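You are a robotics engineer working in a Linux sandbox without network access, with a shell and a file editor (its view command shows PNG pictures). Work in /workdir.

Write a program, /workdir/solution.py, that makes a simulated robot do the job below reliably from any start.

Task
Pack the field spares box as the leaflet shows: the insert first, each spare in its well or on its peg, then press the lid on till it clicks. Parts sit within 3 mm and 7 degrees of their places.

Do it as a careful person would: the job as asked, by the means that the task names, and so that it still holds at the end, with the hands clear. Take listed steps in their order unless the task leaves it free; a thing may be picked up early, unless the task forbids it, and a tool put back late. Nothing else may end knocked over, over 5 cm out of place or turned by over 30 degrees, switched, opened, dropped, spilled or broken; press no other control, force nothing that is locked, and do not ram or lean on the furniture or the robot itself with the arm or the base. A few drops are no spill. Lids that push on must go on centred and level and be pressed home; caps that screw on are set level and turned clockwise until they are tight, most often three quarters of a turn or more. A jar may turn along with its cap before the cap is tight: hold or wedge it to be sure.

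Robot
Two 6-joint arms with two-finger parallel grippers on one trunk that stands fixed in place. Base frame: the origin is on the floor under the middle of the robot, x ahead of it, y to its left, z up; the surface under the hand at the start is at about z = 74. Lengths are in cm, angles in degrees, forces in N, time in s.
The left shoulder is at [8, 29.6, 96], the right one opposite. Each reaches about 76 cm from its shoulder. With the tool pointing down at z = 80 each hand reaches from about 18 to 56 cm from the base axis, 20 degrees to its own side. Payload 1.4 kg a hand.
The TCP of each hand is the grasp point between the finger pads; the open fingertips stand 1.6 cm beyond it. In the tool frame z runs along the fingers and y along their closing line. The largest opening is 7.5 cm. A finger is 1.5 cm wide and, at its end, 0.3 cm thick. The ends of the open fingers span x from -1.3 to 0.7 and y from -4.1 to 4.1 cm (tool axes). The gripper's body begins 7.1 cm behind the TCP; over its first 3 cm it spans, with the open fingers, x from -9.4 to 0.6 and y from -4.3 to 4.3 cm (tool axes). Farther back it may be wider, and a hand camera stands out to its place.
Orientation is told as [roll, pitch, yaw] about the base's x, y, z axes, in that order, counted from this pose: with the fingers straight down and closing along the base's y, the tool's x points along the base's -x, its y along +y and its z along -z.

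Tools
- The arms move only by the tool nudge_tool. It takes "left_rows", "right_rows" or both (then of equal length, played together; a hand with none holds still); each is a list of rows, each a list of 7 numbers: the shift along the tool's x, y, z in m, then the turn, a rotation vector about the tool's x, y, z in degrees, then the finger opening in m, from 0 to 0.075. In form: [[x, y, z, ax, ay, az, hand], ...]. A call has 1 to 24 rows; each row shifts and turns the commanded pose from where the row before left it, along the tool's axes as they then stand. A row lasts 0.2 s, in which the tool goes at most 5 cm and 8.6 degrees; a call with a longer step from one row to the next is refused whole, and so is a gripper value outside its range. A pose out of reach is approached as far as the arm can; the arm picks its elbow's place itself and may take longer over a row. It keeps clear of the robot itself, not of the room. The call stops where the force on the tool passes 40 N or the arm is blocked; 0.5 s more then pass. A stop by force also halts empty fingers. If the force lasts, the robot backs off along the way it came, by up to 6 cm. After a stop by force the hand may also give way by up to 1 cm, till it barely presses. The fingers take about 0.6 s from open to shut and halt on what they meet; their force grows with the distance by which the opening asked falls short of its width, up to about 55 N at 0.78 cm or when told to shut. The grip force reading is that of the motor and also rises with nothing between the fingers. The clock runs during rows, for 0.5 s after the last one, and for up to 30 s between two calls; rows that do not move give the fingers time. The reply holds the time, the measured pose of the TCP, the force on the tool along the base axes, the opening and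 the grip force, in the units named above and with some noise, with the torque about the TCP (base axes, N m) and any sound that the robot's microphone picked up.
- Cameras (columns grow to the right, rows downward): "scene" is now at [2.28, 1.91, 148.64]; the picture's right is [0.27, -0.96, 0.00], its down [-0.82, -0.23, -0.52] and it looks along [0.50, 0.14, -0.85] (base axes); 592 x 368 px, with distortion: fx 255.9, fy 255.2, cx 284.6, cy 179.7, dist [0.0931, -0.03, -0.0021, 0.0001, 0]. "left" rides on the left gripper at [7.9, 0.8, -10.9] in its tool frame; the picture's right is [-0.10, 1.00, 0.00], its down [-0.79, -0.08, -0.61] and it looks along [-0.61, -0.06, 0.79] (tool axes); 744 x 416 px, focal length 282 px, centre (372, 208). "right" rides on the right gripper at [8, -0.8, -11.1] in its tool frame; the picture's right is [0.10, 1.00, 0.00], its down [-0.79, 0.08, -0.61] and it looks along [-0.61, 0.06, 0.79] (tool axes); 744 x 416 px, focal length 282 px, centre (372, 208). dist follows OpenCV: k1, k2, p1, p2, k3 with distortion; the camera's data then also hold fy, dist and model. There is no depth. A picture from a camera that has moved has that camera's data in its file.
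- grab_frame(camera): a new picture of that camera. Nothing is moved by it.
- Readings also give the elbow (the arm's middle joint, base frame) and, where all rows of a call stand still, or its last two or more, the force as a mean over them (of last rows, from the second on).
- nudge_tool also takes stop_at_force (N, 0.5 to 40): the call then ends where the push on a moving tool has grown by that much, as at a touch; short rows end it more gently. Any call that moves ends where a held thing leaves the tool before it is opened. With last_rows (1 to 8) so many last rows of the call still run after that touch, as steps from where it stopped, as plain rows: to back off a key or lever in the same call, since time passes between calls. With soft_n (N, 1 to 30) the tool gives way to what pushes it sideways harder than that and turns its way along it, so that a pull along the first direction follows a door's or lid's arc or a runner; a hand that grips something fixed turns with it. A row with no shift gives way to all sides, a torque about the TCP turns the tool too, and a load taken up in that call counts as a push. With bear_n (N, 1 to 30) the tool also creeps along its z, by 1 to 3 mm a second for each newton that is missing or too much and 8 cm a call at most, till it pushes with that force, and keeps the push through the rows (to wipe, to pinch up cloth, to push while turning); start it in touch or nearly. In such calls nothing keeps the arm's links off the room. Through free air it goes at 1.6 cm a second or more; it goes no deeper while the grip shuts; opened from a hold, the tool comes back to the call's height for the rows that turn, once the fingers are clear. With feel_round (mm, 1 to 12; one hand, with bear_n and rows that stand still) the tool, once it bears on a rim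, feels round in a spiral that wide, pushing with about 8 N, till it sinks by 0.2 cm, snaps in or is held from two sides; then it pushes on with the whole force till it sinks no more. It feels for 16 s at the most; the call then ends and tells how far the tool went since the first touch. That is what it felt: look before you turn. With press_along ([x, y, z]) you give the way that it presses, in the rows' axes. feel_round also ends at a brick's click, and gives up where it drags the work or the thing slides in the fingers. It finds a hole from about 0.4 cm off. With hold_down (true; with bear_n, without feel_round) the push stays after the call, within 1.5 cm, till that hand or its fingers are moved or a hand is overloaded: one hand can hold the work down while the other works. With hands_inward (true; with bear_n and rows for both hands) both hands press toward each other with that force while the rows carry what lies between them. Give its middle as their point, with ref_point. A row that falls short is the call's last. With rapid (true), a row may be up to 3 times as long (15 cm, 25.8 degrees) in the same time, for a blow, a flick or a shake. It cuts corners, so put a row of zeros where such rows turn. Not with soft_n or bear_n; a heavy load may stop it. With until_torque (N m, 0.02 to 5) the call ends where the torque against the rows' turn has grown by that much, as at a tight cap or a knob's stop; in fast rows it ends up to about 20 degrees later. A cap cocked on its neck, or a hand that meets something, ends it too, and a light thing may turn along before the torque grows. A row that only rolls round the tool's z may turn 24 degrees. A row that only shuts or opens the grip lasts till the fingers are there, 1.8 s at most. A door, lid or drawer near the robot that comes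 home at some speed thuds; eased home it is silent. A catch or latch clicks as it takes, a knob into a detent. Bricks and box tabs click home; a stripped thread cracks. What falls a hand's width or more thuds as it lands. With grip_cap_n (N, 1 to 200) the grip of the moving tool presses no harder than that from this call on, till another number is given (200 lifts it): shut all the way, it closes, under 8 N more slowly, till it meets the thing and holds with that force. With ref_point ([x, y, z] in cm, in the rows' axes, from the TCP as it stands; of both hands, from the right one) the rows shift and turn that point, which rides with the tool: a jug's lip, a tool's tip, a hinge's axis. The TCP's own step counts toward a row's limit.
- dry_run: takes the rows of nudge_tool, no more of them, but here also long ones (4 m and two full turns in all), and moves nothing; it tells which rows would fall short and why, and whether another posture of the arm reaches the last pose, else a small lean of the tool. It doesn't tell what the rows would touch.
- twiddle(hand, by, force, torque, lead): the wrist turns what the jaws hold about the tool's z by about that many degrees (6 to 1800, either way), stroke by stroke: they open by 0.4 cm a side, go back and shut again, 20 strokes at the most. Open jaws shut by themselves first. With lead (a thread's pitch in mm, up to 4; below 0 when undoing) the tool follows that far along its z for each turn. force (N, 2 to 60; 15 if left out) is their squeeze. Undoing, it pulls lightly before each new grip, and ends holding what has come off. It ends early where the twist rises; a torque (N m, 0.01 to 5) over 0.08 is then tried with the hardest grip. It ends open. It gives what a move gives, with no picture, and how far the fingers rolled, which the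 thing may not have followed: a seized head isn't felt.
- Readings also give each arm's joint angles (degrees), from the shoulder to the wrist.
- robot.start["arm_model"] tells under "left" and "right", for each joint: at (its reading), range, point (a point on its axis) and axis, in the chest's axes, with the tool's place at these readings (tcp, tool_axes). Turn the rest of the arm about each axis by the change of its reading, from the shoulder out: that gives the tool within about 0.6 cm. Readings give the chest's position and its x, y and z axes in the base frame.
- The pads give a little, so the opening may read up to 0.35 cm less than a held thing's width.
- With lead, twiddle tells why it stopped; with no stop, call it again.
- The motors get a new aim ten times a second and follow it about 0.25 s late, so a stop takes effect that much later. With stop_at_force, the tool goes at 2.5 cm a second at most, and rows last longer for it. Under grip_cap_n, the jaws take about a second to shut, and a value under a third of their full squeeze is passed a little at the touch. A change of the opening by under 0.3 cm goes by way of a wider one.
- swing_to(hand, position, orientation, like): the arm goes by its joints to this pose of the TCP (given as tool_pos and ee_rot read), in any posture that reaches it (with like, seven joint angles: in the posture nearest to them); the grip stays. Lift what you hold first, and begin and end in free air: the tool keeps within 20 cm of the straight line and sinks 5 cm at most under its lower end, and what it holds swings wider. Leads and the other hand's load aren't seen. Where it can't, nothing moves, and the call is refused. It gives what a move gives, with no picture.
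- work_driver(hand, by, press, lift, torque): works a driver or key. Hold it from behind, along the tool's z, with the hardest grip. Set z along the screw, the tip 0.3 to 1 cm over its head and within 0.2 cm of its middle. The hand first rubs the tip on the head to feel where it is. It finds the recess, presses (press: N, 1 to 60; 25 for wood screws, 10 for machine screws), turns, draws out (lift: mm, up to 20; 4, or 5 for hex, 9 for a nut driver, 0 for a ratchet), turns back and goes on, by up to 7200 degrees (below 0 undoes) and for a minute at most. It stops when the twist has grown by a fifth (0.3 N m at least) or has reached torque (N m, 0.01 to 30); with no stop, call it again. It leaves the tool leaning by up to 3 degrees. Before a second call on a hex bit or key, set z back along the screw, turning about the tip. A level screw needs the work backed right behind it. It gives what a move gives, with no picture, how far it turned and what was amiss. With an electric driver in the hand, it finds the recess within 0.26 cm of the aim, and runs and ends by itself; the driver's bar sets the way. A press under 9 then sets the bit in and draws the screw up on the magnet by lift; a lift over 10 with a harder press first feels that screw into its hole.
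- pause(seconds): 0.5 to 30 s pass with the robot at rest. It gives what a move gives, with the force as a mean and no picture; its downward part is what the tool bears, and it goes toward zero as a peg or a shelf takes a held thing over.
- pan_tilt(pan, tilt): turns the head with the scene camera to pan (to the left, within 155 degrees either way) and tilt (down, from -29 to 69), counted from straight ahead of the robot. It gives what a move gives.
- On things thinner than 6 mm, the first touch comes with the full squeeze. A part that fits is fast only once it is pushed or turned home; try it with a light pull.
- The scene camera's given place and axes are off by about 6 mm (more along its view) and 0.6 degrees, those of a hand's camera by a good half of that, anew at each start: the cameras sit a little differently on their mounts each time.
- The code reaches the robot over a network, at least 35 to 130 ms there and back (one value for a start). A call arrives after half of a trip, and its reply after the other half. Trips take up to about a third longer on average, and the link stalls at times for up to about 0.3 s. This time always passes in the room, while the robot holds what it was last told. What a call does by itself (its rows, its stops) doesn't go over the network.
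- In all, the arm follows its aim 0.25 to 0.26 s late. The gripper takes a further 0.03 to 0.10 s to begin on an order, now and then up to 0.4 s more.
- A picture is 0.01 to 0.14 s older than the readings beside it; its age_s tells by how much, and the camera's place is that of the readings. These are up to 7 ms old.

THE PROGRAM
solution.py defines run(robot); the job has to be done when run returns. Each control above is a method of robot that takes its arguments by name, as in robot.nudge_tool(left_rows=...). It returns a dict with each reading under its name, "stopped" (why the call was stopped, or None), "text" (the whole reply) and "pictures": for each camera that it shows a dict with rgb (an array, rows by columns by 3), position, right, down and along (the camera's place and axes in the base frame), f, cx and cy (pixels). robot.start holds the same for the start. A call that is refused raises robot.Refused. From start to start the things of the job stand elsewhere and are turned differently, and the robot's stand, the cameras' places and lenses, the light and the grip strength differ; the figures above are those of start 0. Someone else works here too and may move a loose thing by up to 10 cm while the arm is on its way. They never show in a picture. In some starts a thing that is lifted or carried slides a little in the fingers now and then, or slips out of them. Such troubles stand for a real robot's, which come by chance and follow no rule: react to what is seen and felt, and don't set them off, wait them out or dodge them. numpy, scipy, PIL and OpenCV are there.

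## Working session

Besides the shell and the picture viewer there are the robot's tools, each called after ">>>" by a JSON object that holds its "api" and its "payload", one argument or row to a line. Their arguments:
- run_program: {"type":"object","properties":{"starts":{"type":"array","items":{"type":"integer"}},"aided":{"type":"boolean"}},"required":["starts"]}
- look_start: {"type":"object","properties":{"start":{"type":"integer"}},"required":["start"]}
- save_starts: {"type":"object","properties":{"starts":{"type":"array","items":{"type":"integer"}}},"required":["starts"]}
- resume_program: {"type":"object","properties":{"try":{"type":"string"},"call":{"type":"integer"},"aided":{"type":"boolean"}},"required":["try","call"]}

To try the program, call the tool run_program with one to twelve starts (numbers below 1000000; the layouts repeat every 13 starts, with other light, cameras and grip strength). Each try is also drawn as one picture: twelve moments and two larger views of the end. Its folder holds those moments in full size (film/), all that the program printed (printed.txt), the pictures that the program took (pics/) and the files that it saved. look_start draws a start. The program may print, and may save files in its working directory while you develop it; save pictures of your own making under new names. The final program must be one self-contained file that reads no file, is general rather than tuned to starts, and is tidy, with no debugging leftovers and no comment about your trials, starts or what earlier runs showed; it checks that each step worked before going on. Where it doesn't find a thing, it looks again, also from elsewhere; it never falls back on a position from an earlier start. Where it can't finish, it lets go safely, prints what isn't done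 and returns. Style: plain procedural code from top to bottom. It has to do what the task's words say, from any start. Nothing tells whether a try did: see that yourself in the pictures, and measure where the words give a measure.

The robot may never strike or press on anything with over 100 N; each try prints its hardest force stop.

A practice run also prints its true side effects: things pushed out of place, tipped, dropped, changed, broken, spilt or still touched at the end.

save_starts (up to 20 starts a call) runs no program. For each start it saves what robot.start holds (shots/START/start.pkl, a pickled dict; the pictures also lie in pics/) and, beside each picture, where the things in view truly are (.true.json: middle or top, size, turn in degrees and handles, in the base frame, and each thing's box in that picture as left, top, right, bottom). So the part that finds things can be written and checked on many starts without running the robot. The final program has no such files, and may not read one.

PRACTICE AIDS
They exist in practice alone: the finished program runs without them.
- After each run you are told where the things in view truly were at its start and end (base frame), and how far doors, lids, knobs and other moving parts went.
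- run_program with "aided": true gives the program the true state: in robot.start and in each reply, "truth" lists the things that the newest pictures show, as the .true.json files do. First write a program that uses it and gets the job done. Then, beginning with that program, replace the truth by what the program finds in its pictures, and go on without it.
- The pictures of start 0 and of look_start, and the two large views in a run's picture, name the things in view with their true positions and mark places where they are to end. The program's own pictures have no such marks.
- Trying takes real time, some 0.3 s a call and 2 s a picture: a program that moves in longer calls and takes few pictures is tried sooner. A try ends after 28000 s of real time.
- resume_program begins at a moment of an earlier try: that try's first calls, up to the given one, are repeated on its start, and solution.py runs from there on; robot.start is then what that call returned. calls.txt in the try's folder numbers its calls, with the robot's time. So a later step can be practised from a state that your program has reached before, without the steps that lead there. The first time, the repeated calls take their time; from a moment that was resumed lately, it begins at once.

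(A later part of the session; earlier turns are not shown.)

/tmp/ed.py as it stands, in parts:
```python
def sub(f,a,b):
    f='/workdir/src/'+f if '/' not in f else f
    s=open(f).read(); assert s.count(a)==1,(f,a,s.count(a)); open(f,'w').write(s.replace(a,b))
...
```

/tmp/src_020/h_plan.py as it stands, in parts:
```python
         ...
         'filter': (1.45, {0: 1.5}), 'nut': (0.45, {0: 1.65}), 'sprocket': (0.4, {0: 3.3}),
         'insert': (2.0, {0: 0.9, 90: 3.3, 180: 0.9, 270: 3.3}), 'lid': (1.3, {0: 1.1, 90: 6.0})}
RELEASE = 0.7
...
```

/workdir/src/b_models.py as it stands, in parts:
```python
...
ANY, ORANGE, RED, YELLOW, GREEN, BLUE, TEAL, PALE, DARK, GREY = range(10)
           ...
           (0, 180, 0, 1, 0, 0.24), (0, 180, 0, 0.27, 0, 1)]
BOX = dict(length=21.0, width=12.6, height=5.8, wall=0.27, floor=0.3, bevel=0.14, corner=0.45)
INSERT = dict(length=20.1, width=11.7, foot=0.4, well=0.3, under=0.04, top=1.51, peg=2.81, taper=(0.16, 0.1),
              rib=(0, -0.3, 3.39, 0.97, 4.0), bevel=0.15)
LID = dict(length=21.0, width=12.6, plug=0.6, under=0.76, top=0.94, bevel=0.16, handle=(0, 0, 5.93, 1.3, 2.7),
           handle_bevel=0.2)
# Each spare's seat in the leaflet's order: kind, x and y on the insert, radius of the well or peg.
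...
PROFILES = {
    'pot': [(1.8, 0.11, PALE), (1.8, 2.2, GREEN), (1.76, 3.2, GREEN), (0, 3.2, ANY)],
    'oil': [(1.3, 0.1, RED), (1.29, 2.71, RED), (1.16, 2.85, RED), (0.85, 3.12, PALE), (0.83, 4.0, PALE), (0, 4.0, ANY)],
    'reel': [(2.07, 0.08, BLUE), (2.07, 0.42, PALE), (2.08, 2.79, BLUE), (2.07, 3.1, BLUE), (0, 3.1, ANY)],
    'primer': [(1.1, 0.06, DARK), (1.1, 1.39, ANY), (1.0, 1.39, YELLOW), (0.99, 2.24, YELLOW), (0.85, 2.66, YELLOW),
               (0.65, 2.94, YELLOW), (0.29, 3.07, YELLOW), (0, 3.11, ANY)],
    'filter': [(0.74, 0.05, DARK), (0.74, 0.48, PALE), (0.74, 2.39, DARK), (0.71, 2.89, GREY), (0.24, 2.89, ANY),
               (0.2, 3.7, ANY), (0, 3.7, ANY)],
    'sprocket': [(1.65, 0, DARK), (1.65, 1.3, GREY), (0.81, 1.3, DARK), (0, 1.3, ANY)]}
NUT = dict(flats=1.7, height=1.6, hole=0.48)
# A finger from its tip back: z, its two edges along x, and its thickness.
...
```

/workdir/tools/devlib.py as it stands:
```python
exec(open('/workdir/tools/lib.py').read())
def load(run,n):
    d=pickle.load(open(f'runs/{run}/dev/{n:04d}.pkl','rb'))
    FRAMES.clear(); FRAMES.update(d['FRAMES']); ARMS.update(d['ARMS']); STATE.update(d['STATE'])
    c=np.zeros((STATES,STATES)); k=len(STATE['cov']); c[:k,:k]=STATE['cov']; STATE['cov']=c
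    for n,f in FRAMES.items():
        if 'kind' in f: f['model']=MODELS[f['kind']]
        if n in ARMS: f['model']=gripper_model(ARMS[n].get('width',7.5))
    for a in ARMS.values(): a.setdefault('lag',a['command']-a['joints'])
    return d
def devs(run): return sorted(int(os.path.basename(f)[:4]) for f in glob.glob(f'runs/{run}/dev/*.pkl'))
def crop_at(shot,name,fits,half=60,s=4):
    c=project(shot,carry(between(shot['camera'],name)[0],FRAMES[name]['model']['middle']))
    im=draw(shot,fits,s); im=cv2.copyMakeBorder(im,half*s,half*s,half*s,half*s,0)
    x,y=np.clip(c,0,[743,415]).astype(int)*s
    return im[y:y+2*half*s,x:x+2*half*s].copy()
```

```bash
cd /workdir; cat src/j_handle.py src/k_job.py
```

```text
# ---------------------------------------------------------------- picking and placing

HOVER = 0.45
# Where the foot is tried, from the middle of its seat, when it does not go in at once.
SEARCH_OFFSETS = np.r_[np.zeros((2, 3)), 0.08 * circle(4), 0.15 * circle(6)[[0, 3, 1, 4, 2, 5]]]
WEIGHTS = {'insert': 1.7, 'lid': 1.0}


def lose(name):
    """Marks a thing's place as unknown; its frame keeps the place where it last was."""
    rehang(name, None)
    FRAMES[name]['lost'] = True


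def aim_grip(robot, name, plan):
    """Looks at the thing to be picked and gives the tool's pose for the grip."""
    if look(robot, plan['hand'])['status'].get(name) == 'missing':
        lose(name)
        raise Setback('it is not where it was')
    moved = as_step(inverse(plan['source']) @ where(name))
    if np.linalg.norm(moved[:3]) > 1.2 or np.linalg.norm(moved[3:]) > 0.3:
        raise Setback('it stands otherwise than it seemed to')
    return where(name) @ plan['pick']


def check_hold(robot, name, hand):
    """Looks at a thing in the hand; gives what else the picture shows."""
    for _ in range(2):
        status = look(robot, hand)['status']
        if status.get(name) == 'seen':
            return status
    raise Setback('it is not in the fingers as it should be')


def pick_up(robot, name, plan):
    hand, kind = plan['hand'], FRAMES[name]['kind']
    make_way(robot, hand)
    ARMS[hand]['opening'] = plan['opening']
    travel(robot, hand, overhead(hand, plan['source'] @ plan['pick'], plan['source']))
    top = carry(where(name), MODELS[kind]['creases'][:, :3])[:, 2].max()
    over_top = top + 1.6 - carry(where(name) @ plan['pick'], PAD)[2]
    for height, tolerance in ((over_top, 0.3), (0, 0.2)):
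        goal = above(hand, aim_grip(robot, name, plan), height)
        glide(robot, hand, goal)
        settle(robot, hand, goal, tolerance)
    settle(robot, hand, aim_grip(robot, name, plan), 0.1)
    note('grasp', name, plan)  # DEV
    grip(robot, hand, 0, 200 if name in LARGE else 25)
    note('gripped', name, plan)  # DEV
    if abs(ARMS[hand]['width'] + 0.1 - plan['width']) > 0.4:
        grip(robot, hand, plan['opening'])
        lose(name)
        raise Setback('the fingers did not close on it')
    loosen(name, doubt(0.1, 0.02, 1.5, 12 if kind == 'nut' else 2))
    rehang(name, hand)
    ARMS[hand]['load'] = WEIGHTS.get(name, 0.2)
    rise(robot, hand)
    check_hold(robot, name, hand)
    note('lifted', name, plan)  # DEV


def goal_of(name, plan):
    """The pose in which a held thing is to rest. A spare may be turned about its own axis as it sits in the fingers."""
    twist = 0 if name in LARGE else heading(plan['pick'] @ FRAMES[name]['pose'])
    return where(plan['parent']) @ plan['goal'] @ turn('z', twist)


def tool_for(name, plan):
    return goal_of(name, plan) @ inverse(FRAMES[name]['pose'])


def height_left(name, plan):
    return where(name)[2, 3] - goal_of(name, plan)[2, 3]


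def watch(robot, name, plan):
    """Looks at a held thing and at its seat."""
    if check_hold(robot, name, plan['hand']).get(plan['parent']) == 'missing':
        raise Setback(f"the {plan['parent']} is not where it was")


def bring_over(robot, name, plan, heights):
    """Carries a held thing over its goal and comes down to each of these heights in turn."""
    hand = plan['hand']
    travel(robot, hand, overhead(hand, tool_for(name, plan), goal_of(name, plan)))
    for height in heights:
        watch(robot, name, plan)
        goal = above(hand, tool_for(name, plan), height)
        glide(robot, hand, goal)
        settle(robot, hand, goal, 0.3)


def shoulder_way(hand, point):
    """How far a point that rides with the tool goes for each degree of the shoulder."""
    _, axes, points = arm_chain(hand, link_angles(hand))
    return np.radians(np.cross(axes[SHOULDER], point - points[SHOULDER]))


def misalignment(name, plan, mouth):
    """How far a held thing's rim would miss a pose if the shoulder alone lowered it there."""
    foot = where(name)[:3, 3]
    way = shoulder_way(plan['hand'], foot)
    miss = foot + way / way[2] * (mouth[2, 3] - foot[2]) - mouth[:3, 3]
    turned = as_step(inverse(mouth) @ where(name))[3:] * FRAMES[name]['model']['radius']
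    return np.linalg.norm(np.r_[miss, turned * ([0.3, 0.3, 0.7] if name in LARGE else [0.25, 0.25, 0])])


def line_up(robot, name, plan, lift):
    """Holds a thing just over the mouth of its seat, so that lowering the shoulder alone takes it in."""
    hand, large = plan['hand'], name in LARGE
    tolerance, wrist_slack = (0.06, 0.25) if large else (0.04, 1.2)
    watch(robot, name, plan)
    for _ in range(4):
        mouth, in_hand = lift @ goal_of(name, plan), FRAMES[name]['pose']
        way = shoulder_way(hand, mouth[:3, 3])
        tool = shift(*way / way[2] * HOVER) @ mouth @ inverse(in_hand)
        for step in range(25):
            angles, now = angles_to_put(hand, in_hand[:3, 3], tool, wrist_slack), link_angles(hand)
            if abs((angles - now)[SHOULDER] * way[2]) < 0.25:
                angles[SHOULDER] = now[SHOULDER]
                if misalignment(name, plan, mouth) < tolerance + 0.001 * step:
                    break
            inch(robot, hand, angles)
        inch(robot, hand, link_angles(hand))
        note('inched', name, plan, lift)  # DEV
        watch(robot, name, plan)
        note('lined', name, plan, lift)  # DEV
        if misalignment(name, plan, lift @ goal_of(name, plan)) < tolerance + 0.025:
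            return


def dip(robot, hand, level):
    """Lowers the pads to a level by the shoulder alone, or until the hand bears lightly on something."""
    arm = ARMS[hand]
    sticking = sum(friction_band(hand, arm['joints']))[SHOULDER]
    for _ in range(20):
        command, angle = arm['command'].copy(), link_angles(hand)[SHOULDER]
        if carry(where(hand), PAD)[2] < level or command[SHOULDER] - angle > sticking + 1.2:
            return
        command[SHOULDER] = max(command[SHOULDER] + 0.3, angle + sticking - 0.2)
        send(robot, hand, [command])


def lower(robot, name, plan, height):
    """Dips a held thing to a height above its goal."""
    dip(robot, plan['hand'], carry(where(plan['hand']), PAD)[2] + height - height_left(name, plan))


def unsettle_box():
    """Contact may have shifted the box, and the insert in it."""
    loosen('box', doubt(0.15, 0, 0, 0.6))
    if FRAMES['insert']['parent'] == 'box':
        loosen('insert', doubt(0.05, 0, 0, 0.2))


def let_go(robot, hand, opening):
    bear(robot, hand, 0)
    grip(robot, hand, opening)
    for name in held_by(hand):
        rehang(name, None)
    rise(robot, hand)


def confirm_rest(robot, name, plan, pose, cov):
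    """Lets go of a thing and sees whether it stays at this pose."""
    let_go(robot, plan['hand'], plan['width'] + (RELEASE if plan['parent'] and name in SPARES else 2))
    set_frame(name, plan['parent'], inverse(where(plan['parent'])) @ pose, cov)
    if plan['parent']:
        unsettle_box()
    status = look(robot, plan['hand'])['status'].get(name)
    note('rests', name, plan)  # DEV
    if status == 'missing':
        lose(name)
        raise Setback('it did not stay where it was put')


def set_down(robot, name, plan):
    """Stands a held thing on the table."""
    bring_over(robot, name, plan, [0.8])
    lower(robot, name, plan, -0.15)
    pose = shift(*where(name)[:2, 3] - plan['goal'][:2, 3]) @ goal_of(name, plan)
    confirm_rest(robot, name, plan, pose, doubt(0.2, 0.03, 0.1, 5, room_axes(pose)))


def push_down(robot, name, plan):
    """Takes a thing that has entered its seat down to the floor of it."""
    hand = plan['hand']
    glide(robot, hand, shift(z=-height_left(name, plan) - 0.1) @ where(hand), 0.5, free=False)
    lower(robot, name, plan, 0)
    unsettle_box()
    watch(robot, name, plan)
    note('pushed', name, plan)  # DEV
    return height_left(name, plan) < 0.35


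def put_in(robot, name, plan):
    """Puts a held thing into its seat."""
    hand, depth = plan['hand'], seat_of(name)[2]
    over_rim = where('box')[2, 3] + BOX['height'] + 0.8 - goal_of(name, plan)[2, 3]
    bring_over(robot, name, plan, [over_rim, depth + 0.9] if name in SPARES else [depth + 1.2])
    for offset in SEARCH_OFFSETS:
        line_up(robot, name, plan, shift(*offset[:2], depth))
        checkpoint('hover')  # DEV
        lower(robot, name, plan, depth - (0.5 if name == 'lid' else 0.3))
        note('dipped', name, plan, shift(z=depth))  # DEV
        if height_left(name, plan) < depth - 0.2 and (name == 'lid' or push_down(robot, name, plan)):
            cov = doubt(0.06, 0.1, 0.4, 0.4) if name in LARGE else doubt(0.04, 0.05, 1, 8)
            return confirm_rest(robot, name, plan, goal_of(name, plan), cov)
        glide(robot, hand, shift(z=depth + 0.8 - height_left(name, plan)) @ where(hand), 0.5, free=False)
        unsettle_box()
    raise Setback('it would not go into its place')


def pressing_pose(hand):
    """The most upright tool pose with the fingertips on the middle of the lid's handle, and its cost."""
    spot = carry(where('lid'), np.array([0, 0, LID['handle'][4]]))
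    azimuth = np.degrees(np.arctan2(spot[1] - 30 * SIDE[hand], spot[0] - 6))
    for tilt in range(10, 55, 3):
        pose = tool_pose(spot, azimuth, tilt) @ shift(-0.6, 0, -FINGER[0][0])
        if angles_for(hand, pose)[2] > 60:
            break
    return tilt, pose


def press_lid(robot):
    """Presses on the middle of the lid, straight down and harder and harder, until it clicks."""
    hand = min(SIDE, key=lambda hand: pressing_pose(hand)[0])
    make_way(robot, hand)
    ARMS[hand]['opening'] = 0.3
    travel(robot, hand, above(hand, pressing_pose(hand)[1], 4))
    for height in (1.5, 0.5):
        if look(robot, hand)['status'].get('lid') == 'missing':
            raise Setback('the box is not where it was')
        goal = above(hand, pressing_pose(hand)[1], height)
        glide(robot, hand, goal)
        settle(robot, hand, goal, 0.2)
    dip(robot, hand, carry(goal, PAD)[2] - 1.2)
    clicks = STATE['clicks']
    for force in range(6, 40, 3):
        home = STATE['clicks'] > clicks
        bear(robot, hand, -force)
        say('press', force, STATE['reply'][hand + '_wrist_force'], where(hand)[:3, 3] - goal[:3, 3], ARMS[hand]['command'] - link_angles(hand))  # DEV
        if home:
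            break
    STATE['lid home'] = STATE['clicks'] > clicks
    bear(robot, hand, 0)
    glide(robot, hand, above(hand, where(hand), 4))
    unsettle_box()
    look(robot, hand)
    if not STATE['lid home']:
        rehang('lid', None)
        raise Setback('it did not click')


# ---------------------------------------------------------------- the job

ORDER = ['insert', *SPARES, 'lid']
FIRST_VIEWS = [(38, -15), (58, -15), (58, 18), (38, 18)]
MORE_VIEWS = [(28, 25), (48, 32), (66, 25), (66, 4), (48, 4), (28, 4), (28, -10), (28, -25), (48, -30), (66, -22), (66, -6)]
AROUND = np.array([(0, 0), (7, 0), (-7, 0), (0, 9), (0, -9)])


def is_packed(name):
    return not is_lost(name) and FRAMES[name]['parent'] == seat_of(name)[0]


def view(robot, spot):
    """Looks at a spot of the bench with the nearer hand's camera."""
    hand = 'left' if spot[1] > 0 else 'right'
    spot = np.clip(spot, (26, -50), (68, 55))
    azimuth = np.degrees(np.arctan2(spot[1] - 30 * SIDE[hand], spot[0] - 6))
    poses = [tool_pose((*spot, TABLE), azimuth, tilt) @ shift(1.4, 0, -17) for tilt in range(8, 50, 8)]
    make_way(robot, hand)
    ARMS[hand]['opening'] = OPEN
    travel(robot, hand, next((pose for pose in poses if room_to_limits(angles_for(hand, pose)) > 5), poses[-1]))
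    return look(robot, hand)


def overview(robot, pan=12, tilt=56):
    """Looks at the whole bench with the hands out of the way."""
    for hand in SIDE:
        park(robot, hand)
    take_reply(robot.pan_tilt(pan=pan, tilt=tilt))
    return look(robot, 'scene')


def find_large_things(robot):
    for pan, tilt in ((12, 56), (22, 52), (2, 60)):
        if any(map(is_lost, ('insert', 'lid', 'box'))):
            shot = overview(robot, pan, tilt)
            for names in (['insert'], ['lid', 'box'], ['picking tray']):
                search(shot, names)
    if is_lost('lid tray') and not is_lost('insert') and not is_lost('lid'):
        middle = (where('insert')[:2, 3] + where('lid')[:2, 3]) / 2
        set_frame('lid tray', None, shift(*middle, TABLE) @ turn('z', heading(where('insert'))), doubt(0.5, 0.02, 0.1, 2),
                  model=MODELS['lid tray'], kind='lid tray')


def find_moved_box(shot):
    """Finds the box, with what is in it, within a hand's width of where it was."""
    names, wide = ['box'] + [name for name in ORDER if is_packed(name)], doubt(5, 0.02, 0.1, 15)
    best = max((fit_frames(shot, names, wide) for _ in range(8)), key=rating)
    if rating(best) > max(0.75, rating(fit_frames(shot, names)) + 0.1):
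        loosen('box', wide)
        learn(best['slope'], best['information'], best['pull'])


def find_in_seat(shot, name):
    """Sees whether a lost thing sits in its seat after all."""
    parent, seat, _ = seat_of(name)
    if name in FRAMES and is_lost(name) and not is_lost(parent) and (name in LARGE or is_packed('insert')):
        last = FRAMES[name]['pose']
        if name == 'insert' and (inverse(where(parent)) @ last)[0, 0] < 0:
            seat = seat @ turn('z', 180)
        set_frame(name, parent, seat, doubt(0.06, 0.1, 0.5, 0.5) if name in LARGE else doubt(0.04, 0.05, 1, 20), lost=False)
        result = fit_frames(shot, [name])
        if rating(result) < LEAST_RATING.get(kind_of(name), 1.0) or result['share'] < 0.4:
            FRAMES[name].update(parent=None, pose=last, lost=True)


def find(robot, names):
    """Looks from one place after another until these things are known, first around where they last were."""
    for leniency in (0, 0.12):
        find_large_things(robot)
        near = [where(name)[:2, 3] + step for name in names if name in FRAMES and is_lost(name) for step in AROUND]
        for spot in near + (MORE_VIEWS + FIRST_VIEWS):
            if not any(map(is_lost, names)):
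                return
            shot = view(robot, spot)
            for name in ORDER:
                find_in_seat(shot, name)
            search(shot, [name for name in LARGE if name != 'lid tray'])
            for lying in (False, True):
                search(shot, SPARES, (spot, (15, 25)), lying, leniency)
        if any(map(is_lost, names)):
            for name in ORDER + ['box'] * (not any(map(is_packed, ORDER))):
                if not is_lost(name) and not is_packed(name):
                    lose(name)


def survey(robot):
    find_large_things(robot)
    for spot in FIRST_VIEWS:
        search(view(robot, spot), SPARES)
    STATE['surveyed'] = True
    find(robot, ['box', *ORDER])


def check_contents(robot):
    """Sees the insert and every spare in its seat before the lid goes on."""
    unseen = ORDER[:-1]
    for step in AROUND:
        status = view(robot, where('box')[:2, 3] + step)['status']
        unseen = [name for name in unseen if status.get(name) != 'seen']
        if not unseen:
            return
    for name in set(unseen) & set(SPARES):
        lose(name)
    raise Setback('not seen in its seat: ' + ', '.join(unseen))


def empty_hands(robot):
    """After a setback: takes the hands up, sees where the box now is and puts down what is still held."""
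    for hand, arm in ARMS.items():
        restate_command(robot, hand)
        if arm['opening'] > 0 or arm['width'] < 0.4 or not held_by(hand):
            for name in held_by(hand):
                lose(name)
            let_go(robot, hand, max(arm['opening'], arm['width'] + RELEASE))
    if not is_lost('box'):
        find_moved_box(overview(robot))
    for name in held_by('left') + held_by('right'):
        set_down(robot, name, plan_putting_aside(name, STATE['plan']))


def advance(robot, name, failed):
    """Takes a thing one move nearer to being packed."""
    if name == 'lid' and not covers('box', where('lid')[:3, 3]):
        check_contents(robot)
    if not is_packed(name):
        plan = STATE['plan'] = plan_next(name, failed)
        note('plan', name, plan)  # DEV
        pick_up(robot, name, plan)
        checkpoint('held')  # DEV
        (put_in if plan['parent'] else set_down)(robot, name, plan)
        checkpoint('done')  # DEV
    elif name == 'lid':
        press_lid(robot)


def pack(robot):
    """Packs the things in the leaflet's order, going back to any that is no longer in its seat."""
    failed, troubled = {name: [] for name in ORDER}, False
    for _ in range(80):
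        name = next((name for name in ORDER if not is_packed(name)), 'lid')
        if STATE['lid home'] or len(failed[name]) > 7:
            return
        try:
            if troubled:
                empty_hands(robot)
            STATE['plan'], troubled = None, False
            if not STATE['surveyed']:
                survey(robot)
                checkpoint('surveyed')  # DEV
            find(robot, ['box', name])
            if is_lost('box') or is_lost(name):
                return
            advance(robot, name, failed[name])
        except (Setback, robot.Refused) as trouble:
            print(f'Setback with the {name}: {trouble}')
            failed[name].append(STATE['plan'] and (STATE['plan']['hand'], STATE['plan']['tilt']))
            troubled = True


def withdraw(robot):
    """Puts down what is still held and takes both hands clear."""
    for _ in range(3):
        try:
            if held_by('left') + held_by('right'):
                empty_hands(robot)
            for hand in SIDE:
                park(robot, hand)
            return
        except (Setback, robot.Refused) as trouble:
            print(f'Setback while taking the hands clear: {trouble}')


def run(robot):
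    STATE.update({'plan': None, 'surveyed': False, 'lid home': False})
    begin_estimate(robot.start)
    begin_motion(robot)
    pack(robot)
    withdraw(robot)
    left_over = [name for name in ORDER if not is_packed(name)]
    if left_over:
        print('Not packed: ' + ', '.join(left_over))
    print('The lid has clicked home.' if STATE['lid home'] else 'The lid is not pressed home.')
```

```bash
cd /workdir; cat tools/dev.py tools/replay.py tools/mk.sh /tmp/ed.py; ls tools runs
```

```text
# ---- development harness (not part of the final program)
import pickle,time,os
np.set_printoptions(precision=2,suppress=True,linewidth=190)
DEV=dict(n=0,log=[],truth=None,t0=time.time())
KIND={'field spares box':'box','moulded insert':'insert','starter cord reel':'reel','fuel filter':'filter','mixing oil shot':'oil','gear grease pot':'pot','fuel primer':'primer','rim sprocket':'sprocket','long cover nut':'nut','spares box lid':'lid'}
def say(*a): print(f"[{DEV['n']} {STATE['reply']['clock']:.0f}s]" if 'reply' in STATE else '',*a,flush=True)
class Spy:
    def __init__(s,robot): s.r=robot; s.start=robot.start; s.Refused=robot.Refused
    def __getattr__(s,k):
        def call(**kw):
            r=getattr(s.r,k)(**kw); DEV['n']+=1
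            if r.get('truth'): DEV['truth']=r['truth']
            DEV['log'].append((DEV['n'],k,kw,{a:b for a,b in r.items() if a!='pictures'},{h:ARMS[h]['command'].copy() for h in ARMS}))
            if r.get('stopped') or any(w in r.get('text','').lower() for w in('click','heard','thud','sound','out of reach','crack')): say('TEXT',r.get('stopped'),[l for l in r['text'].split('\n') if not l.startswith(('left_','right_','chest','head','clock','left joints','right joints'))])
            return r
        return call
_digest=digest
def snapshot(): return dict(FRAMES={n:{k:v for k,v in f.items() if k!='model'} for n,f in FRAMES.items()},ARMS=ARMS,STATE={k:v for k,v in STATE.items() if k not in('shots',)},n=DEV['n'])
def restore(d):
    FRAMES.clear(); FRAMES.update(d['FRAMES']); ARMS.update(d['ARMS']); STATE.update(d['STATE']); DEV['n']=d['n']
    for n,f in FRAMES.items():
        if 'kind' in f: f['model']=MODELS[f['kind']]
        if n in ARMS: f['model']=gripper_model(ARMS[n].get('width',7.5))
def digest(camera,picture):
    os.makedirs('dev',exist_ok=True)
    s=snapshot(); s['STATE']=dict(s['STATE']); k=2*len(ARM_SPREAD)+6*len(FRAMES); s['STATE']['cov']=STATE['cov'][:k,:k]; s['STATE'].pop('reply',None)
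    pickle.dump(dict(s,camera=camera,picture=picture,truth=DEV['truth']),open(f"dev/{DEV['n']:04d}.pkl",'wb'))
    shot=_digest(camera,picture)
    say('look',camera,' '.join(f"{n[:3]}{'' if shot['status'].get(n,'seen')=='seen' else '?!'}:{f['edge_match']*10:.0f}{min(9,f['colour_match']*10):.0f}/{f['surprise']:.0f}" for n,f in shot['fits'].items() if f and shot['status'].get(n)!='hidden' and not n.endswith('tray')))
    return shot
def checkpoint(tag): pickle.dump(snapshot(),open(f"cp_{DEV['n']}_{tag}.pkl",'wb')); say('CHECKPOINT',tag)
def dump(): pickle.dump(DEV['log'],open('calls.pkl','wb'))
def place_truth(truth):
    seen={}
    for t in truth:
        k=KIND.get(t['name'],t['name'])
        if k in MODELS:
            seen[k]=seen.get(k,0)+1; n=k if k not in('nut','filter') else f'{k} {seen[k]}'
            if n not in FRAMES: set_frame(n,None,shift(*t['centre'][:2],t['foot_top_z'][0])@turn('z',t['yaw']),doubt(.3,.03 if k in('box','insert','lid') else .2,.1,2),model=MODELS[k],kind=k,lost=False)
def true_of(name):
    c=where(name)[:3,3]; T=[t for t in DEV['truth'] or [] if KIND.get(t['name'],t['name'])==FRAMES[name]['kind']]
    if T: t=min(T,key=lambda t:np.hypot(*(t['centre'][:2]-c[:2]))); return f"true {t['centre'][:2]} z{t['foot_top_z'][0]} yaw{t['yaw']} tilt{t['tilt']} | est {c} yaw{heading(where(name)):.1f} tilt{lean(where(name)):.1f}"
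    return f"est {c} yaw{heading(where(name)):.1f} tilt{lean(where(name)):.1f}"
def note(tag,name,plan,lift=None):
    h=plan['hand']; deg=[10,10,10,57.3,57.3,57.3]; R=STATE['reply']
    if tag=='plan': say('=====',name,h,plan['tilt'],plan['style'],f"cost {plan['cost']:.1f} open {plan['opening']:.1f}",plan['source'][:3,3],'->',plan['parent'],plan['target'][:3,3])
    elif tag=='grasp': say(tag,as_step(inverse(where(name)@plan['pick'])@where(h))*deg,true_of(name))
    elif tag=='gripped': say(tag,ARMS[h]['width'],plan['width'],R[h+'_gripper_force'])
    elif tag=='lifted': say(tag,as_step(plan['pick']@FRAMES[name]['pose'])*deg,true_of(name))
    elif tag=='rests': say(tag,as_step(inverse(plan['goal'])@FRAMES[name]['pose'])*deg,true_of(name))
    else:
        g=(np.eye(4) if lift is None else lift)@goal_of(name,plan); o=as_step(where(name)@inverse(g)); o[:3]=where(name)[:3,3]-g[:3,3]
        say(tag,f'miss {misalignment(name,plan,g)*10:.2f}' if lift is not None else '',o*deg,'lag',ARMS[h]['command']-link_angles(h),*(['F',R[h+'_wrist_force']] if tag[:2] in('di','pr','pu') else []),true_of(name) if tag in('pushed','pressed') else '')
_take_up=take_up
def take_up(shot,name,c):
    _take_up(shot,name,c); say('FOUND',name,f"{c['rating']:.2f}",true_of(name) if DEV['truth'] else where(name)[:3,3])
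_run=run
def main(robot): _run(robot)
def run(robot):
    try: DEV['truth']=robot.start.get('truth'); main(Spy(robot))
    finally: dump()
exec(open('/workdir/tools/devlib.py').read())
import re
if os.environ.get('X'): exec(os.environ['X'])
run=sys.argv[1]; END=int(sys.argv[2]) if len(sys.argv)>2 else 9999
L=pickle.load(open(f'runs/{run}/calls.pkl','rb')); EV={}
for l in open(f'runs/{run}/printed.txt'):
    m=re.match(r'\[(\d+) \d+s\] (=====|gripped|dipped|pushed|lined|grasp|rests)(.*)',l)
    if m: EV.setdefault(int(m[1]),[]).append((m[2],m[3]))
snap=lambda n: pickle.load(open(f'runs/{run}/dev/{n:04d}.pkl','rb'))
s0=snap(devs(run)[0]); begin_estimate(pickle.load(open('shots/0/start.pkl','rb')))
for h in SIDE:
    ARMS[h].update(mount=s0['ARMS'][h]['mount'],opening=7.5,load=0); FRAMES[h+' camera']['pose']=ARMS[h]['mount']
STATE['clicks']=0; name=None; hand=None; OUT=[]; rel={}
def err(truth,name,ref):
    H=dict(box=5.8,insert=4.0,lid=2.7,pot=3.2,oil=4.0,reel=3.1,primer=3.1,filter=3.7,nut=1.6,sprocket=1.3); out=[]
    for k in (name,ref):
        c=carry(where(k),np.array([0,0,H[kind_of(k)]/2])); T=[t for t in truth if KIND.get(t['name'])==kind_of(k)]
        if not T: return None
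        out.append(c-min(T,key=lambda t:np.linalg.norm(t['centre']-c))['centre'])
    return (out[0]-out[1])*10
for n,k,kw,r,cmd in L:
    if n>END: break
    for h in SIDE: ARMS[h]['command']=cmd[h]
    if k=='grab_frame':
        d=snap(n)
        for t,f in d['FRAMES'].items():
            if 'kind' not in f: continue
            if f.get('lost'):
                if not is_lost(t): lose(t)
            elif is_lost(t) or (t in rel):
                p=f['pose'].copy()
                if f['parent'] is None:
                    if t in rel: p[:2,3]=where(t)[:2,3]
                    elif 'box' in FRAMES: p[:2,3]+=where('box')[:2,3]-d['FRAMES']['box']['pose'][:2,3]
                    cov=doubt(.2 if t in rel else .5,.04,.1,3,room_axes(p))
                else: cov=doubt(0.06, 0.1, 0.4, 0.4) if t in LARGE else doubt(0.04, 0.05, 1, 8); unsettle_box()
                set_frame(t,f['parent'],p,cov,model=MODELS[f['kind']],kind=f['kind'],lost=False); rel.pop(t,None)
        shot=digest(d['camera'],d['picture']); truth=d['truth']
    else:
        take_reply(r)
        for h in SIDE:
            if h+'_rows' in kw:
                ARMS[h]['opening']=kw[h+'_rows'][-1][6]*100
                if ARMS[h]['opening']>0:
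                    for t in held_by(h): rehang(t,None); rel[t]=1
    for e,txt in EV.get(n,[]):
        if e=='=====':
            m=re.match(r' (.*?) (left|right) (-?\d+) ',txt); name,hand=m[1],m[2]; OUT.append(dict(name=name,tilt=m[3],n=n,e=[],dip=[],st=''))
        if e=='gripped': take_hold(name,hand) if 'take_hold' in globals() else (loosen(name, doubt(0.1, 0.02, 1.5, 12 if name[:3] == 'nut' else 2)),rehang(name,hand))
        if e=='dipped':
            par,seat,depth=seat_of(name); h=(where(name)[2,3]-(where(par)@seat)[2,3]-depth)*10
            if h>-2: OUT[-1]['dip'].append(h)
            unsettle_box()
        if e=='lined':
            x=err(truth,name,seat_of(name)[0]); OUT[-1]['st']+=shot['status'].get(name,'-')[0]
            if x is not None: OUT[-1]['e'].append(x)
for o in OUT:
    if o['e']: print(o['n'],o['name'],o['tilt'],len(o['e']),'mean',np.mean(o['e'],0),'sd',np.std(o['e'],0),'touch',np.round(o['dip'],1)[:6],o['st'][:12])
#!/bin/bash
# mk.sh [extra files...]: builds solution.py from src plus development files
cd /workdir; cat src/[a-z]_*.py "$@" > solution.py; python3 -c "import ast;ast.parse(open('solution.py').read())" && wc -l solution.py
def sub(f,a,b):
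    f='/workdir/src/'+f if '/' not in f else f
    s=open(f).read(); assert s.count(a)==1,(f,a,s.count(a)); open(f,'w').write(s.replace(a,b))
def between(f,a,b,new):
    f='/workdir/src/'+f if '/' not in f else f
    s=open(f).read(); assert s.count(a)==1,(f,a,s.count(a)); i=s.index(a); j=s.index(b,i+1) if b else len(s); open(f,'w').write(s[:i]+new+s[j:])
runs:
002_start1
003_start1
004_start1
005_start1
005_start5
006_start1
006_start5
007_start5
008_start1
009_start1
010_start0
010_start10
010_start11
010_start12
010_start14
010_start2
010_start3
010_start4
010_start6
010_start7
010_start8
010_start9
011_start12
011_start4
012_start4
013_start12
013_start4
014_start12
014_start4
015_start12
015_start4
016_start0
017_start0
017_start4
018_start0
019_start0
019_start4
020_start0
020_start2

tools:
G.json
an5.py
ba.py
ba_ins.py
calib.py
calib_data.py
calls.py
dev.py
devlib.py
edge.py
errfit.py
errfit2.py
exlib.py
find_test.py
kin.py
kin0.py
layouts.pkl
lib.py
mk.sh
plan_test.py
rect.py
replay.py
sheet.py
src_v1
```

```bash
cd /workdir; cat > /tmp/e1.py <<'EOF'
exec(open('/tmp/ed.py').read())
sub('b_models.py',"wall=0.27, floor=0.3, bevel=0.14, corner=0.45)","wall=0.27, floor=0.29, bevel=0.165, corner=0.41)")
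sub('b_models.py',"under=0.04, top=1.51, peg=2.81, taper=(0.16, 0.1),\n              rib=(0, -0.3, 3.39, 0.97, 4.0), bevel=0.15)","under=0.03, top=1.5, peg=2.8, taper=(0.17, 0.1),\n              rib=(0, -0.3, 3.38, 0.98, 4.0), bevel=0.17)")
sub('b_models.py',"under=0.76, top=0.94, bevel=0.16, handle=(0, 0, 5.93, 1.3, 2.7),\n           handle_bevel=0.2)","under=0.85, top=0.92, bevel=0.12, handle=(0, 0, 5.93, 1.37, 2.7),\n           handle_bevel=0.26)")
sub('b_models.py',"(1.76, 3.2, GREEN)","(1.75, 3.2, GREEN)")
sub('b_models.py',"[(1.1, 0.06, DARK), (1.1, 1.39, ANY), (1.0, 1.39, YELLOW), (0.99, 2.24, YELLOW)","[(1.1, 0.06, DARK), (1.07, 1.43, ANY), (1.02, 1.43, YELLOW), (0.98, 2.24, YELLOW)")
sub('b_models.py',"(0.71, 2.89, GREY), (0.24, 2.89, ANY)","(0.7, 2.89, GREY), (0.25, 2.89, ANY)")
sub('b_models.py',"flats=1.7,","flats=1.71,")
sub('h_plan.py',"{0: 1.1, 90: 6.0}","{0: 1.35, 90: 6.0}")
EOF
python3 /tmp/e1.py; export OMP_NUM_THREADS=1 OPENBLAS_NUM_THREADS=1; cat tools/devlib.py; time python3 tools/replay.py 020_start0 260; grep -c . runs/020_start0/calls.txt; tail -3 runs/020_start0/calls.txt; ls runs/020_start0/dev | wc -l
```

```text
exec(open('/workdir/tools/lib.py').read())
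def load(run,n):
    d=pickle.load(open(f'runs/{run}/dev/{n:04d}.pkl','rb'))
    FRAMES.clear(); FRAMES.update(d['FRAMES']); ARMS.update(d['ARMS']); STATE.update(d['STATE'])
    c=np.zeros((STATES,STATES)); k=len(STATE['cov']); c[:k,:k]=STATE['cov']; STATE['cov']=c
    for n,f in FRAMES.items():
        if 'kind' in f: f['model']=MODELS[f['kind']]
        if n in ARMS: f['model']=gripper_model(ARMS[n].get('width',7.5))
    for a in ARMS.values(): a.setdefault('lag',a['command']-a['joints'])
    return d
def devs(run): return sorted(int(os.path.basename(f)[:4]) for f in glob.glob(f'runs/{run}/dev/*.pkl'))
def crop_at(shot,name,fits,half=60,s=4):
    c=project(shot,carry(between(shot['camera'],name)[0],FRAMES[name]['model']['middle']))
    im=draw(shot,fits,s); im=cv2.copyMakeBorder(im,half*s,half*s,half*s,half*s,0)
    x,y=np.clip(c,0,[743,415]).astype(int)*s
    return im[y:y+2*half*s,x:x+2*half*s].copy()
23 insert 16 13 mean [-0.27 -0.08 -0.2 ] sd [0.48 0.36 0.19] touch [-1.  -0.9 -0.4 -0.3 -0.8 -1.1] ssssssssssss
1822
1820 2175.1 s nudge_tool
1821 2177.2 s nudge_tool
1822 2178.0 s swing_to
255
real	0m18.905s
user	0m17.593s
sys	0m1.325s
```

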